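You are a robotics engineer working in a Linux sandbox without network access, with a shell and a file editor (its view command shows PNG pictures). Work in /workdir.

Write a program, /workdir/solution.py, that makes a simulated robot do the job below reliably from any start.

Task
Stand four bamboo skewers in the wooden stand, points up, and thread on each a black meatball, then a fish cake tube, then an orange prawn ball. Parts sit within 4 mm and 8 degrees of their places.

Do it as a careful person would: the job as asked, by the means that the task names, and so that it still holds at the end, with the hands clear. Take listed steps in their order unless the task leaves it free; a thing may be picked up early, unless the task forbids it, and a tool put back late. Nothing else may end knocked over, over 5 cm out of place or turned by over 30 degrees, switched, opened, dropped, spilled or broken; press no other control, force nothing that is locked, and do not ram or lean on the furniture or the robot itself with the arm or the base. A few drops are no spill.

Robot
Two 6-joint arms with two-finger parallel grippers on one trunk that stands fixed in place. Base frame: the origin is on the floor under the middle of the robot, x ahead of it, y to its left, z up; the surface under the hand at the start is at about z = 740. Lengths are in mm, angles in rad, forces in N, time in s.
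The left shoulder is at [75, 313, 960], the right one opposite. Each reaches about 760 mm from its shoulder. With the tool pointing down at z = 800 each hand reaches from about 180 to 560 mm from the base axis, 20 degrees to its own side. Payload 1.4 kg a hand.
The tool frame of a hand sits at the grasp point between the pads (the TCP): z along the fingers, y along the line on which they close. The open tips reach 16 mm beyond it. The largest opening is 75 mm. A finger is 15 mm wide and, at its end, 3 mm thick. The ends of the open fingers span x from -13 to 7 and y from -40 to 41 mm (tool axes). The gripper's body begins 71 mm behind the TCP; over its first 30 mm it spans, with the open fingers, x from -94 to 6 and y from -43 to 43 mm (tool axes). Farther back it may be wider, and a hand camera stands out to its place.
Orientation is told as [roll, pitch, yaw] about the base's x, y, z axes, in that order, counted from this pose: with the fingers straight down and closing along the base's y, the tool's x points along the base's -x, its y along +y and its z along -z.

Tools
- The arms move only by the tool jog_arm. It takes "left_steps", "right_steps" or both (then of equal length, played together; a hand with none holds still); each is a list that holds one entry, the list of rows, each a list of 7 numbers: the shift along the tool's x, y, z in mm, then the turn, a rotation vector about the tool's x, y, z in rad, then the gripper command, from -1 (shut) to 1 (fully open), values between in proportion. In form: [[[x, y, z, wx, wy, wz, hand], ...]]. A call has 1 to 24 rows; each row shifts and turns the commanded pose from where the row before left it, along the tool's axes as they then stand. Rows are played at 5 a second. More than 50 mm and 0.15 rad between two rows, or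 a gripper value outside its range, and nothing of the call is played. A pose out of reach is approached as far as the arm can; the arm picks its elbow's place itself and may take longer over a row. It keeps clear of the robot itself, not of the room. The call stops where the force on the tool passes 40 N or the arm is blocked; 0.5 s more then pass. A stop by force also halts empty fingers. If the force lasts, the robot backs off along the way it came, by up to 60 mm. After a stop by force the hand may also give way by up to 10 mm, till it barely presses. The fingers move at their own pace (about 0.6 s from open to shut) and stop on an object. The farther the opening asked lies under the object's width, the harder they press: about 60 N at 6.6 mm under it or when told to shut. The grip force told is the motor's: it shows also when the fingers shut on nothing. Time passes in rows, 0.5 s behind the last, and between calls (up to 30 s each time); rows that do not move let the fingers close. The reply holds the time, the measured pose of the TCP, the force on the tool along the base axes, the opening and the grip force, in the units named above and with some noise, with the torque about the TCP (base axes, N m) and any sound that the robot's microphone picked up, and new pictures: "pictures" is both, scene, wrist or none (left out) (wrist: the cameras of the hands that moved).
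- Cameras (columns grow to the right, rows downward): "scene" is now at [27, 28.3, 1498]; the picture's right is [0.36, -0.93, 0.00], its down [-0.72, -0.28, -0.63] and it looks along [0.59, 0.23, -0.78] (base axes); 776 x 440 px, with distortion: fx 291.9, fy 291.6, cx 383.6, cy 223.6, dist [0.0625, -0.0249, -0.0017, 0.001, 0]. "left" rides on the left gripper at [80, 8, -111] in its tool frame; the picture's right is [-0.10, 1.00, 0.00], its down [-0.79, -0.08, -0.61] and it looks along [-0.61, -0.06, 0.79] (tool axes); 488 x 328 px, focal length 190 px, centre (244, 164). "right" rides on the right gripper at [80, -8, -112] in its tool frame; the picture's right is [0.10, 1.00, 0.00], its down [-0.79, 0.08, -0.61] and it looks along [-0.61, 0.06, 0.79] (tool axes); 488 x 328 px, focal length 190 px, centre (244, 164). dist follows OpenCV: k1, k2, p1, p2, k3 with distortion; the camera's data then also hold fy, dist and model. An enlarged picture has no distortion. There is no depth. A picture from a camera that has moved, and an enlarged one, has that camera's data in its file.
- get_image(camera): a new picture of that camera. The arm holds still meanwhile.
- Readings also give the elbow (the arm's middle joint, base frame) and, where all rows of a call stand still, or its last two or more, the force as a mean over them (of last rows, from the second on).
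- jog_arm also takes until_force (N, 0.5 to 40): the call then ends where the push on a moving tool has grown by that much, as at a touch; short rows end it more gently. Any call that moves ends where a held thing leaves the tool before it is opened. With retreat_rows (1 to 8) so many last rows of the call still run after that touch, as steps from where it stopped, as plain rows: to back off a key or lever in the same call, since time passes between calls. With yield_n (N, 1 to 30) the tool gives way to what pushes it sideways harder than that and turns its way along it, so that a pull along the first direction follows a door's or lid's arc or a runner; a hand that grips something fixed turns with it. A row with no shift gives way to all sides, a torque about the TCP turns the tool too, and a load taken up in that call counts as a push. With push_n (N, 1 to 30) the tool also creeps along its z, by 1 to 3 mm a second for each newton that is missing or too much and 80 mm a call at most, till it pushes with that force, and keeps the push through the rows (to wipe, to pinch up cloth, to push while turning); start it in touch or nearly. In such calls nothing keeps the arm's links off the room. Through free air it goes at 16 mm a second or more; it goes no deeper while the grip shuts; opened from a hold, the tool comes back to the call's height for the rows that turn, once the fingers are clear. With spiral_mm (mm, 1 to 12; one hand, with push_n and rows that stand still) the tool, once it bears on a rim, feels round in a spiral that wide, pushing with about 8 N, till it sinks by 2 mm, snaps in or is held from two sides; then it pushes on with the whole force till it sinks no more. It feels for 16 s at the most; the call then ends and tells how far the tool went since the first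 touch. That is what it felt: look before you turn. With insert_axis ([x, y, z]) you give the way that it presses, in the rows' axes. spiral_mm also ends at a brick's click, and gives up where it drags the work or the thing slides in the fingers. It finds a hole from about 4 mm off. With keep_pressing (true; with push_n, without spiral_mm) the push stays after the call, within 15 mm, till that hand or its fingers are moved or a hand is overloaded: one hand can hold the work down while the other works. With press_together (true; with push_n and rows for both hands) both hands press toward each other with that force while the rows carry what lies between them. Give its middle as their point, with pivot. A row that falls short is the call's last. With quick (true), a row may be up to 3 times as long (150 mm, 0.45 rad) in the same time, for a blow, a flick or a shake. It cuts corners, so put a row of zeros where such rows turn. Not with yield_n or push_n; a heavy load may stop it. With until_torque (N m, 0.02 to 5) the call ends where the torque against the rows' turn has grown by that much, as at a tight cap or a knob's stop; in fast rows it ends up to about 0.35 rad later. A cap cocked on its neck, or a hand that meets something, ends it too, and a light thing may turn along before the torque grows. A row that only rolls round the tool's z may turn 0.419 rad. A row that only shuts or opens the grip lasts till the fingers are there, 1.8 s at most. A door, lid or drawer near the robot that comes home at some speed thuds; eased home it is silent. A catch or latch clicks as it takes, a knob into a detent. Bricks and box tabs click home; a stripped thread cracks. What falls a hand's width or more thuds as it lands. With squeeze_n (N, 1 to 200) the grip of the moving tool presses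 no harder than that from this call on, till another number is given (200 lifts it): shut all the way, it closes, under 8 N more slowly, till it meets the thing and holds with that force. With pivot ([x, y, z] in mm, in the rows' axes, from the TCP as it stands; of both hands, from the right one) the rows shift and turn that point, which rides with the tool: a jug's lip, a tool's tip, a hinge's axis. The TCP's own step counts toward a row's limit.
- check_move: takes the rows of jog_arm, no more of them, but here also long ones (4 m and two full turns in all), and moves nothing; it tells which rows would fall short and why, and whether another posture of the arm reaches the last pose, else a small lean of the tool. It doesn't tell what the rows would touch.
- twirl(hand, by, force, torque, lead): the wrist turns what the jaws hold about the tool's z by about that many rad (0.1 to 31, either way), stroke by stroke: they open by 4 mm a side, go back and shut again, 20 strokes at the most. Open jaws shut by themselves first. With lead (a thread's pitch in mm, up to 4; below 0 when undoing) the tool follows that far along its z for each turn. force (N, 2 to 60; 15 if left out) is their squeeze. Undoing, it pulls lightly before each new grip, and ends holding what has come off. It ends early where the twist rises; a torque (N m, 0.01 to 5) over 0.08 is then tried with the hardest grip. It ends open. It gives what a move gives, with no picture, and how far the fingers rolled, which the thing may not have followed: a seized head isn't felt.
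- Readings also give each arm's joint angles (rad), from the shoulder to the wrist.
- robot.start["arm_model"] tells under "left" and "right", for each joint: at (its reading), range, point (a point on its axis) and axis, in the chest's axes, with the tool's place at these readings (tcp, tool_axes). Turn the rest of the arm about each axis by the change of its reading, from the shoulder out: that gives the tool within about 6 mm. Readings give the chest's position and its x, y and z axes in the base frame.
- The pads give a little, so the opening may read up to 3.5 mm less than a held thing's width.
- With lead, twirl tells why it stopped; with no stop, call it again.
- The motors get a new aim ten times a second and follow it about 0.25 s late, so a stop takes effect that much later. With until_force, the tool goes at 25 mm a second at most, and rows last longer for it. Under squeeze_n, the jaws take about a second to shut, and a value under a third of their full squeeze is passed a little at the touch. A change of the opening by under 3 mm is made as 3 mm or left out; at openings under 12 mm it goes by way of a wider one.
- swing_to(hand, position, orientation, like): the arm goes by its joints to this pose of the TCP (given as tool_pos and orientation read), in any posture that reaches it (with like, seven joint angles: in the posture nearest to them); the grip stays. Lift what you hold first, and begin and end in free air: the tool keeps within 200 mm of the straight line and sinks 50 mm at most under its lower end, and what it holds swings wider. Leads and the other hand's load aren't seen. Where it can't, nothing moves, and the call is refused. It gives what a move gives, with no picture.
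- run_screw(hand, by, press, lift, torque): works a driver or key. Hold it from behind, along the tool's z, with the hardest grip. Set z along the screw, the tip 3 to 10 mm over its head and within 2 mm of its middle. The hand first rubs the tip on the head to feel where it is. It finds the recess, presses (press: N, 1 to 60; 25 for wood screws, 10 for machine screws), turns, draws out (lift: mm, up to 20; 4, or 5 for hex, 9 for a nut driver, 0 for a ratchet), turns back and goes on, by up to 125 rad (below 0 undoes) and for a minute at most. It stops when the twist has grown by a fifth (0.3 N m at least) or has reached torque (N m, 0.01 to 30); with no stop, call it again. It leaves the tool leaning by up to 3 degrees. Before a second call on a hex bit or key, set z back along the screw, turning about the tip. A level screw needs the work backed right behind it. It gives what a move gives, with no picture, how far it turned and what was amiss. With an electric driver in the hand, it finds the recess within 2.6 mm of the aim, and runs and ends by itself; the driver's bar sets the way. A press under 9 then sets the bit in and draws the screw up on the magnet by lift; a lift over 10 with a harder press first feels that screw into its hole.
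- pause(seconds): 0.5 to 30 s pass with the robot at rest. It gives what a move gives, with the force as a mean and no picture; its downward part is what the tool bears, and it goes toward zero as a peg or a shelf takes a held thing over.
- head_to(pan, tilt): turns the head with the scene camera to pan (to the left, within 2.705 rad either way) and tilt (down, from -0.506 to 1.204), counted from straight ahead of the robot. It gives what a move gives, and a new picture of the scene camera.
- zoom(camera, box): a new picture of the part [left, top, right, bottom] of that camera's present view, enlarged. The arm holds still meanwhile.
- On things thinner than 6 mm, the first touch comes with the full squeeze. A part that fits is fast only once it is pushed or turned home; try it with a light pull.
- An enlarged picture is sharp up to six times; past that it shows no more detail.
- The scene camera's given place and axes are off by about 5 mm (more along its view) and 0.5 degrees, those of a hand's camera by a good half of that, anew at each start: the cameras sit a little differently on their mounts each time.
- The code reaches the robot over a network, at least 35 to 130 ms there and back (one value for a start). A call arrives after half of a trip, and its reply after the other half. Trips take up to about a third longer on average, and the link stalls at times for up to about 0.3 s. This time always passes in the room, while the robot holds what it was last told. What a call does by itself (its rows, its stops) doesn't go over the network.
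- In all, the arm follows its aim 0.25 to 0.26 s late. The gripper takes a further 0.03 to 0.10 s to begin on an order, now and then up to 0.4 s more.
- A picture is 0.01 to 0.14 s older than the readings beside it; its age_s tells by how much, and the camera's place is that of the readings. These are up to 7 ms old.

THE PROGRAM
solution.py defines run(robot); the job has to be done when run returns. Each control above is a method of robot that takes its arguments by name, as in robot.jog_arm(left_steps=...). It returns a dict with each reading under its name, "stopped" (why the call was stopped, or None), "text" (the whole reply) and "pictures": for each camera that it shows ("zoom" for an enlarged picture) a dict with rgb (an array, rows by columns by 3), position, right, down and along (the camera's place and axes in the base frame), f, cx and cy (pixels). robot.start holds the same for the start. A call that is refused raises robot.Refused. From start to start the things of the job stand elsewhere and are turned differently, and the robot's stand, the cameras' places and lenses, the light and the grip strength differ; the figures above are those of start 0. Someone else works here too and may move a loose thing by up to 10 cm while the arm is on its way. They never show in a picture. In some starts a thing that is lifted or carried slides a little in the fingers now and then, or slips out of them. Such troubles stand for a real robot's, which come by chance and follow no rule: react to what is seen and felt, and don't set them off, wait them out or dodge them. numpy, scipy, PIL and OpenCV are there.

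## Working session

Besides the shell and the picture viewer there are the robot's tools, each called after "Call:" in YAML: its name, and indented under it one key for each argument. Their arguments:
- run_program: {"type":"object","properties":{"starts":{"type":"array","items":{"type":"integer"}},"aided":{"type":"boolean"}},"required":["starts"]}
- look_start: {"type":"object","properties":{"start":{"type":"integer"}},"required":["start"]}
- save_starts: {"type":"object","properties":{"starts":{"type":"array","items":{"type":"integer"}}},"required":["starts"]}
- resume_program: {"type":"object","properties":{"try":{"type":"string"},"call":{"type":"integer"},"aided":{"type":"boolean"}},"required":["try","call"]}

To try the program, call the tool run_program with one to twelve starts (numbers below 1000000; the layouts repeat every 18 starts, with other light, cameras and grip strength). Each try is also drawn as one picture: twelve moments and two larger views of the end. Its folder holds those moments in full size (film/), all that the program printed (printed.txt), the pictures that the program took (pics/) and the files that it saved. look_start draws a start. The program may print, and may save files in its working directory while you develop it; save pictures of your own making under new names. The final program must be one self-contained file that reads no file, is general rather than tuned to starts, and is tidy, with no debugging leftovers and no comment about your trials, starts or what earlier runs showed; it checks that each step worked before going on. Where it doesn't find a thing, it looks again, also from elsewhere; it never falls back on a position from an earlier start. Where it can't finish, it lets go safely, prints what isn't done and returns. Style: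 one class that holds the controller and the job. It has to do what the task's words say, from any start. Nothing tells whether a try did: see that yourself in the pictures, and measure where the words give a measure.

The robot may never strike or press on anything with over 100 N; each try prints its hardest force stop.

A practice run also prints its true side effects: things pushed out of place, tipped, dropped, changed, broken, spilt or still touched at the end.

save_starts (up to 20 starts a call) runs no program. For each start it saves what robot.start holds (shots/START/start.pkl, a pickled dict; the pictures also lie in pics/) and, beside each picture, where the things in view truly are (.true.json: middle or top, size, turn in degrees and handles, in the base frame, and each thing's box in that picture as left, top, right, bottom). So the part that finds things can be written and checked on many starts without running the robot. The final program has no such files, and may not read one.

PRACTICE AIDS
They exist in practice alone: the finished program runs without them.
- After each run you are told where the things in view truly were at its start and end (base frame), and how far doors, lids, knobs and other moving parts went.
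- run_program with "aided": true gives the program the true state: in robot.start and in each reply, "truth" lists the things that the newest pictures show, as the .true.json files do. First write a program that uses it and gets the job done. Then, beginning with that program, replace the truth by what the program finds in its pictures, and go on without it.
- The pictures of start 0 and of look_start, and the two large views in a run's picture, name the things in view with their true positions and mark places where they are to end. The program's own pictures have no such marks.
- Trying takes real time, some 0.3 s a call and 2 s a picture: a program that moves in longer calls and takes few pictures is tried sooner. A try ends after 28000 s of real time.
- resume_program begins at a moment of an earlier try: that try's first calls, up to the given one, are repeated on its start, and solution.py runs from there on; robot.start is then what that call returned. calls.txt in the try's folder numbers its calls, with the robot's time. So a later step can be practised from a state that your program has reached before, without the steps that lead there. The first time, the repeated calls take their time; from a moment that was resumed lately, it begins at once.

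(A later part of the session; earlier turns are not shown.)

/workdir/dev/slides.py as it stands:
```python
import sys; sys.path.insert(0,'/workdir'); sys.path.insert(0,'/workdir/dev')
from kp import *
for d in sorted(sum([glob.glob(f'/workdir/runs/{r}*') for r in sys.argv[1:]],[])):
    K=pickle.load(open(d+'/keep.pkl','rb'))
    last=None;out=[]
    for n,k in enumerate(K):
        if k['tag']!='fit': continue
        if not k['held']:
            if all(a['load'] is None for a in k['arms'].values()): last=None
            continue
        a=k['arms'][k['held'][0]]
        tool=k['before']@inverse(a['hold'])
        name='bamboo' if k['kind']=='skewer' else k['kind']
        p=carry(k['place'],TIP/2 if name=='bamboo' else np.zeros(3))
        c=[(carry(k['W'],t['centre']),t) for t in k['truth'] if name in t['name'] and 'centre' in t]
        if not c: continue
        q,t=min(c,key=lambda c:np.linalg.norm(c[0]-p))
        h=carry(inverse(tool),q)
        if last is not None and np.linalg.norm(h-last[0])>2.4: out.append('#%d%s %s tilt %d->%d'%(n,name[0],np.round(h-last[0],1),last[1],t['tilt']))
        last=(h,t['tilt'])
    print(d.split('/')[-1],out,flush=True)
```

```bash
cd /workdir && timeout 560 python3 dev/slides.py 038 039 040 041 048 051 052 054 055 | cut -c1-260
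```

```text
038_start70 []
038_start71 ['#56b [-24.4  -1.9 -11.4] tilt 0->0', '#66b [-18.5  -0.2 -13.8] tilt 0->0', '#76b [-15.7   1.7 -13.4] tilt 0->0', '#86b [-0.9  4.4  8. ] tilt 0->0', '#88b [-21.8   0.6 -13.9] tilt 0->0', '#100m [-18.3   3.2 -14.6] tilt 0->0', '#103m [-26.3  -1.2 -
038_start72 ['#166f [ 3.  -0.   0.7] tilt 3->3', '#167f [-4.   0.  -1.9] tilt 3->3', '#168f [5.4 0.  1.3] tilt 3->3', '#169f [-5.8 -0.  -2.8] tilt 3->3', '#170f [6.8 0.  1.7] tilt 3->3', '#173f [-3.5  0.6  2.3] tilt 3->1']
038_start73 []
038_start74 []
038_start75 []
039_start76 ['#178f [-2.8  0.   1.9] tilt 2->2', '#179f [ 4.5  0.  -4.8] tilt 2->2', '#180f [-7.8  0.   5.3] tilt 2->2', '#181f [ 8.2 -0.  -8.7] tilt 2->2', '#182f [-11.4   0.    7.8] tilt 2->2', '#183f [ 10.3   0.  -11. ] tilt 2->2', '#186f [-0.9 -0.4  8.9] t
039_start77 ['#222f [ 2.7  0.  -1.3] tilt 8->8', '#223f [-4.2 -0.   0.9] tilt 8->8', '#224f [ 4.9  0.  -2.3] tilt 8->8', '#225f [-6.1  0.   1.4] tilt 8->8', '#226f [ 6.2  0.  -2.9] tilt 8->8', '#229f [-2.5  0.1  3.6] tilt 8->4']
039_start78 ['#171f [-2.4 -0.   2. ] tilt 1->1', '#172f [ 2.4  0.  -3.1] tilt 1->1', '#173f [-3.5 -0.   2.9] tilt 1->1', '#174f [ 3.   0.  -3.9] tilt 1->1', '#177f [ 0.7 -0.   3.2] tilt 1->2']
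039_start79 ['#180f [ 2.5 -0.  -1.5] tilt 0->0']
039_start80 ['#166f [ 2.6  0.  -2. ] tilt 3->3', '#167f [-4.3  0.   1.9] tilt 3->3', '#168f [ 4.7  0.  -3.5] tilt 3->3', '#169f [-6.2  0.   2.8] tilt 3->3', '#170f [ 5.9  0.  -4.5] tilt 3->3', '#173f [-1.   0.2  4.9] tilt 3->1']
039_start81 []
040_start82 ['#176f [ 3.  -0.  -0.1] tilt 0->0', '#177f [-4.2  0.  -0.8] tilt 0->0', '#178f [ 5.4  0.  -0.2] tilt 0->0', '#179f [-6.2 -0.  -1.1] tilt 0->0', '#180f [ 6.8  0.  -0.3] tilt 0->0', '#183f [-2.8 -0.1  3.1] tilt 0->3']
040_start83 []
040_start84 []
040_start85 ['#204f [-2.5  0.   0.8] tilt 3->3', '#205f [ 2.8  0.  -1.7] tilt 3->3', '#206f [-3.6  0.   1.2] tilt 3->3', '#207f [ 3.6 -0.  -2.2] tilt 3->3']
040_start86 []
040_start87 ['#212f [ 0.6 -0.  -2.9] tilt 2->2', '#213f [-1.8 -0.   3.9] tilt 2->2', '#214f [ 1.1  0.  -5.3] tilt 2->2', '#215f [-2.6  0.   5.8] tilt 2->2', '#216f [ 1.4 -0.  -6.7] tilt 2->2', '#219f [1.8 0.5 4.2] tilt 2->1']
041_start88 ['#44b [ 0.5 -1.3 -4.3] tilt 0->0', '#46b [-14.2   1.   -9.8] tilt 0->0', '#56b [-14.9   0.2 -14.8] tilt 0->0', '#66b [-3.2  3.8  6.1] tilt 0->0', '#68b [-19.   -0.3 -12.9] tilt 0->0', '#78b [-8.7 12.1 11. ] tilt 0->0', '#80b [-19.5   1.1 -11.9] ti
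041_start89 ['#68b [15.6  2.9 -6.2] tilt 0->0', '#70b [-20.4  -0.9 -11.9] tilt 0->0', '#80b [-16.5   0.4 -11.1] tilt 0->0', '#90b [-21.    1.9  -9.4] tilt 0->0', '#100b [2.3 4.6 7.8] tilt 0->0', '#102b [-23.4   1.  -13.9] tilt 0->0', '#114m [-20.4   1.3 -15. ]
041_start90 ['#173f [ 2.7  0.  -1.5] tilt 0->0', '#174f [-4.2 -0.   1.3] tilt 0->0', '#175f [ 4.9  0.  -2.7] tilt 0->0', '#176f [-6.2  0.   1.9] tilt 0->0', '#177f [ 6.1 -0.  -3.4] tilt 0->0', '#180f [-2.2 -0.5  4.5] tilt 0->9', '#184f [ 3.   0.  -1.1] tilt 9-
041_start91 ['#154f [ 2.5 -0.  -1.2] tilt 0->0', '#155f [-3.9  0.   0.9] tilt 0->0', '#156f [ 4.5  0.  -2.2] tilt 0->0', '#157f [-5.7  0.   1.3] tilt 0->0', '#158f [ 5.7  0.  -2.7] tilt 0->0', '#161f [-1.8  0.3  4.1] tilt 0->3', '#165f [ 2.9  0.  -1.2] tilt 3-
041_start92 ['#162f [ 2.5 -0.   0.4] tilt 0->0', '#163f [-3.4  0.  -1.3] tilt 0->0', '#164f [4.6 0.  0.7] tilt 0->0', '#165f [-5.  -0.  -1.9] tilt 0->0', '#166f [5.8 0.  0.8] tilt 0->0', '#169f [-3.3 -0.5  2.1] tilt 0->4', '#173f [2.8 0.  0.5] tilt 4->4', '#17
041_start93 ['#180f [-2.9  0.   1.3] tilt 0->0', '#181f [ 3.2  0.  -2.4] tilt 0->0', '#182f [-4.2  0.   1.9] tilt 0->0', '#183f [ 4.  0. -3.] tilt 0->0', '#186f [-1.   0.3  3.1] tilt 0->3', '#191f [-2.8 -0.   1.1] tilt 3->3', '#192f [ 3.2  0.  -2.1] tilt 3->3'
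048_start100 []
048_start101 ['#194f [ 2.2  0.  -1.8] tilt 4->4', '#195f [-3.7  0.   1.9] tilt 4->4', '#196f [ 4.  -0.  -3.3] tilt 4->4', '#197f [-5.4  0.   2.8] tilt 4->4', '#198f [ 5.1  0.  -4.2] tilt 4->4', '#201f [-0.7 -0.5  4.3] tilt 4->1']
048_start102 ['#197f [-2.9  0.   0.1] tilt 4->4', '#198f [ 3.5  0.  -0.9] tilt 4->4', '#199f [-4.2  0.   0.1] tilt 4->4', '#200f [ 4.4 -0.  -1.1] tilt 4->4', '#219f [ 3.   0.  -1.3] tilt 3->3', '#220f [-4.6  0.   1. ] tilt 3->3', '#221f [ 5.4 -0.  -2.4] tilt 3
048_start103 ['#204f [ 2.9  0.  -1.1] tilt 1->1', '#205f [-4.4  0.   0.7] tilt 1->1', '#206f [ 5.2  0.  -2. ] tilt 1->1', '#207f [-6.4  0.   1. ] tilt 1->1', '#208f [ 6.6  0.  -2.5] tilt 1->1', '#236f [3.3 0.  1. ] tilt 1->1', '#237f [-4.3  0.  -2.4] tilt 1->1
048_start104 []
048_start94 []
051_start100 ['#215f [ 2.6  0.  -2.2] tilt 0->0', '#216f [-4.3 -0.   2.3] tilt 0->0', '#217f [ 4.7  0.  -4. ] tilt 0->0', '#218f [-6.3  0.   3.3] tilt 0->0', '#219f [ 5.9 -0.  -5. ] tilt 0->0', '#222f [-1.4 -0.1  4.6] tilt 0->4', '#226f [ 2.4  0.  -1.8] tilt 4
051_start105 ['#198f [-2.5 -0.   0.6] tilt 2->2', '#199f [ 3.  -0.  -1.4] tilt 2->2', '#200f [-3.7  0.   0.8] tilt 2->2', '#201f [ 3.7  0.  -1.8] tilt 2->2', '#204f [-1.5  0.5  2.8] tilt 2->5']
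051_start106 []
051_start107 ['#203f [2.8 0.  0.9] tilt 0->0', '#204f [-3.6 -0.  -2.1] tilt 0->0', '#205f [5.  0.  1.6] tilt 0->0', '#206f [-5.3 -0.  -3.1] tilt 0->0', '#207f [6.3 0.  2. ] tilt 0->0', '#210f [-2.8 -0.4  4.3] tilt 0->3', '#213f [-2.6  0.  -0.5] tilt 3->3', '#2
051_start108 []
051_start109 []
052_start110 ['#163f [ 1.7  0.  -1.8] tilt 1->1', '#164f [-2.9 -0.   2. ] tilt 1->1', '#165f [ 3.1  0.  -3.2] tilt 1->1', '#166f [-4.3  0.   2.9] tilt 1->1', '#167f [ 3.9  0.  -4.1] tilt 1->1', '#170f [-0.4 -0.4  2.9] tilt 1->3', '#175f [-2.2  0.   2.1] tilt 3
052_start111 ['#185f [ 2.2  0.  -2.3] tilt 0->0', '#186f [-3.8  0.   2.5] tilt 0->0', '#187f [ 4.   0.  -4.1] tilt 0->0', '#188f [-5.6 -0.   3.7] tilt 0->0', '#189f [ 5.   0.  -5.2] tilt 0->0', '#192f [-0.3  0.8  4.3] tilt 0->3', '#196f [ 2.   0.  -2.4] tilt 3
052_start112 ['#164f [ 4.1  0.  -0.3] tilt 0->0', '#165f [-5.9  0.  -0.8] tilt 0->0', '#166f [ 7.5 -0.  -0.6] tilt 0->0', '#167f [-8.7 -0.  -1.2] tilt 0->0', '#168f [ 9.5  0.  -0.8] tilt 0->0', '#171f [-3.8  0.3  4.5] tilt 0->3']
052_start113 []
052_start114 ['#168f [ 3.1  0.  -0.4] tilt 3->3', '#169f [-4.6  0.  -0.4] tilt 3->3', '#170f [ 5.7  0.  -0.8] tilt 3->3', '#171f [-6.6  0.  -0.5] tilt 3->3', '#172f [ 7.2 -0.  -1. ] tilt 3->3', '#175f [-3.4 -0.6  3.3] tilt 3->2']
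052_start115 ['#163f [ 3.1  0.  -1. ] tilt 0->0', '#164f [-4.6  0.   0.4] tilt 0->0', '#165f [ 5.6  0.  -1.7] tilt 0->0', '#166f [-6.7  0.   0.6] tilt 0->0', '#167f [ 7.   0.  -2.2] tilt 0->0', '#170f [-2.8  0.2  3.8] tilt 0->3', '#174f [ 3.1  0.  -0.8] tilt 3
054_start121 ['#216f [ 3.3  0.  -0.7] tilt 3->3', '#217f [-4.9  0.   0. ] tilt 3->3', '#218f [ 6.  -0.  -1.3] tilt 3->3', '#219f [-7.2 -0.   0. ] tilt 3->3', '#220f [ 7.6  0.  -1.7] tilt 3->3', '#223f [-3.8 -0.   3.3] tilt 3->2', '#237f [-2.8 -0.  -0.9] tilt 0
055_start116 []
055_start117 []
055_start121 []
055_start92 []
```

```bash
cd /workdir && md5sum solution.py && wc -l solution.py && python3 -m py_compile solution.py && echo compiled && grep -n "^class \|^def \|^import \|^from " solution.py; grep -n "open(\|np.load\|pickle\|imwrite\|truth\|np.save" solution.py | head
```

```text
2cbced04681f3ef1372b6eb27d05ba23  solution.py
2000 solution.py
compiled
7:from contextlib import suppress
8:from functools import partial
9:from itertools import product
10:from types import SimpleNamespace as Record
12:import cv2
13:import numpy as np
14:from scipy.linalg import block_diag
15:from scipy.ndimage import map_coordinates, maximum_filter1d
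16:from scipy.spatial.distance import cdist
17:from scipy.spatial.transform import Rotation
126:def unit(v):
131:def turn(vector):
135:def turn_vector(axes):
139:def turn_onto(a, b):
145:def pose(position=(0, 0, 0), axes=None):
152:def inverse(matrix):
156:def carry(matrix, points):
163:def shifted(matrix, shift):
167:def nudged(matrix, step):
172:def difference(to, origin):
178:def pose_gap(a, b):
185:def flat_pose(x, y, yaw):
189:def tool_axes(heading, tilt):
195:def gripping(point, axes):
200:def bearing(vector):
204:def angle_between(a, b):
208:def between(start, end, step):
215:def spheres(points, radius):
220:def corners(box):
224:def box_distance(box, points):
229:def spaced(a, b, step):
234:def with_pose(view, matrix):
238:def project(view, points):
244:def rays(view, pixels):
249:def at_height(view, pixels, z):
254:def in_picture(view, pixels, margin=2.0):
259:def sample(image, pixels):
266:def blurred(image, sigma):
270:def hues(rgb):
276:def peak(strength, offsets, width):
285:def find_steps(image, pixels, normals, reach, half=0.5):
295:def picture_normals(view, points, directions, outward):
304:def box_outline(box, eye, step):
325:def rim_outline(box, sides, step):
333:def hidden_by_box(box, place, eye, points):
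343:def hidden_by_spheres(balls, eye, points):
352:def revolved(body):
357:def silhouette(vertices, eye, step):
371:def likeness(rgb, kind):
377:def robust_fit(residuals, spread, scale):
397:class SkewerJob:
1999:def run(robot):
```

```bash
cd /workdir && grep -n -i "#" solution.py | head -60; echo ----; grep -n -i "trial\|start [0-9]\|earlier run\|debug\|TODO" solution.py | head; ls
```

```text
24:# The kit. Boxes are (low corner, high corner) about their own middle, with z over the floor.
37:# A skewer, along its z from the foot: a flat paddle that is wide along y, then the round shaft.
38:# Round bodies are rows of (radius, z); hues are the ranges of what the function hues gives.
39:# The fingers come at a thing with its opening; at the width clear they don't yet touch a piece of food.
40:# A thing shows in a slot or a seat if more than the share match of its outline is found there.
48:# The food in the order of threading; its hole runs along z. It is let go of at one height on the
49:# skewer (release) and slides to another (seat).
50:# tint holds the ranges of the median hues and of the median brightness against the surroundings.
66:# The arms.
85:# An arm's errors, six of each: joint offsets, sag per N m, gear slack, the shoulder's pose,
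86:# what is left at the present place, and the camera's mount.
96:# The hand in its tool frame. A finger is told by rows of z, front x, back x and thickness.
102:# Seeing: how far cameras and skewers may be from their given poses, and the grids that are searched.
113:# The job. A calibration pose is a swing and a tilt (degrees), a distance from the stand's middle and a height.
400:    # ------------------------------------------------------------------ arms and their errors
526:    # ------------------------------------------------------------------ motion
681:    # ------------------------------------------------------------------ finding a free way
838:    # ------------------------------------------------------------------ pictures
1027:    # ------------------------------------------------------------------ the fixtures
1108:    # ------------------------------------------------------------------ skewers and food in pictures
1220:    # ------------------------------------------------------------------ what is on the table
1426:    # ------------------------------------------------------------------ getting ready
1473:    # ------------------------------------------------------------------ gripping and letting go
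1565:    # ------------------------------------------------------------------ skewers
1633:    # ------------------------------------------------------------------ food
1848:    # ------------------------------------------------------------------ the job
----
__pycache__
dev
ds
main.py
pics
runs
shots
solution.py
src
start0
survey.py
```

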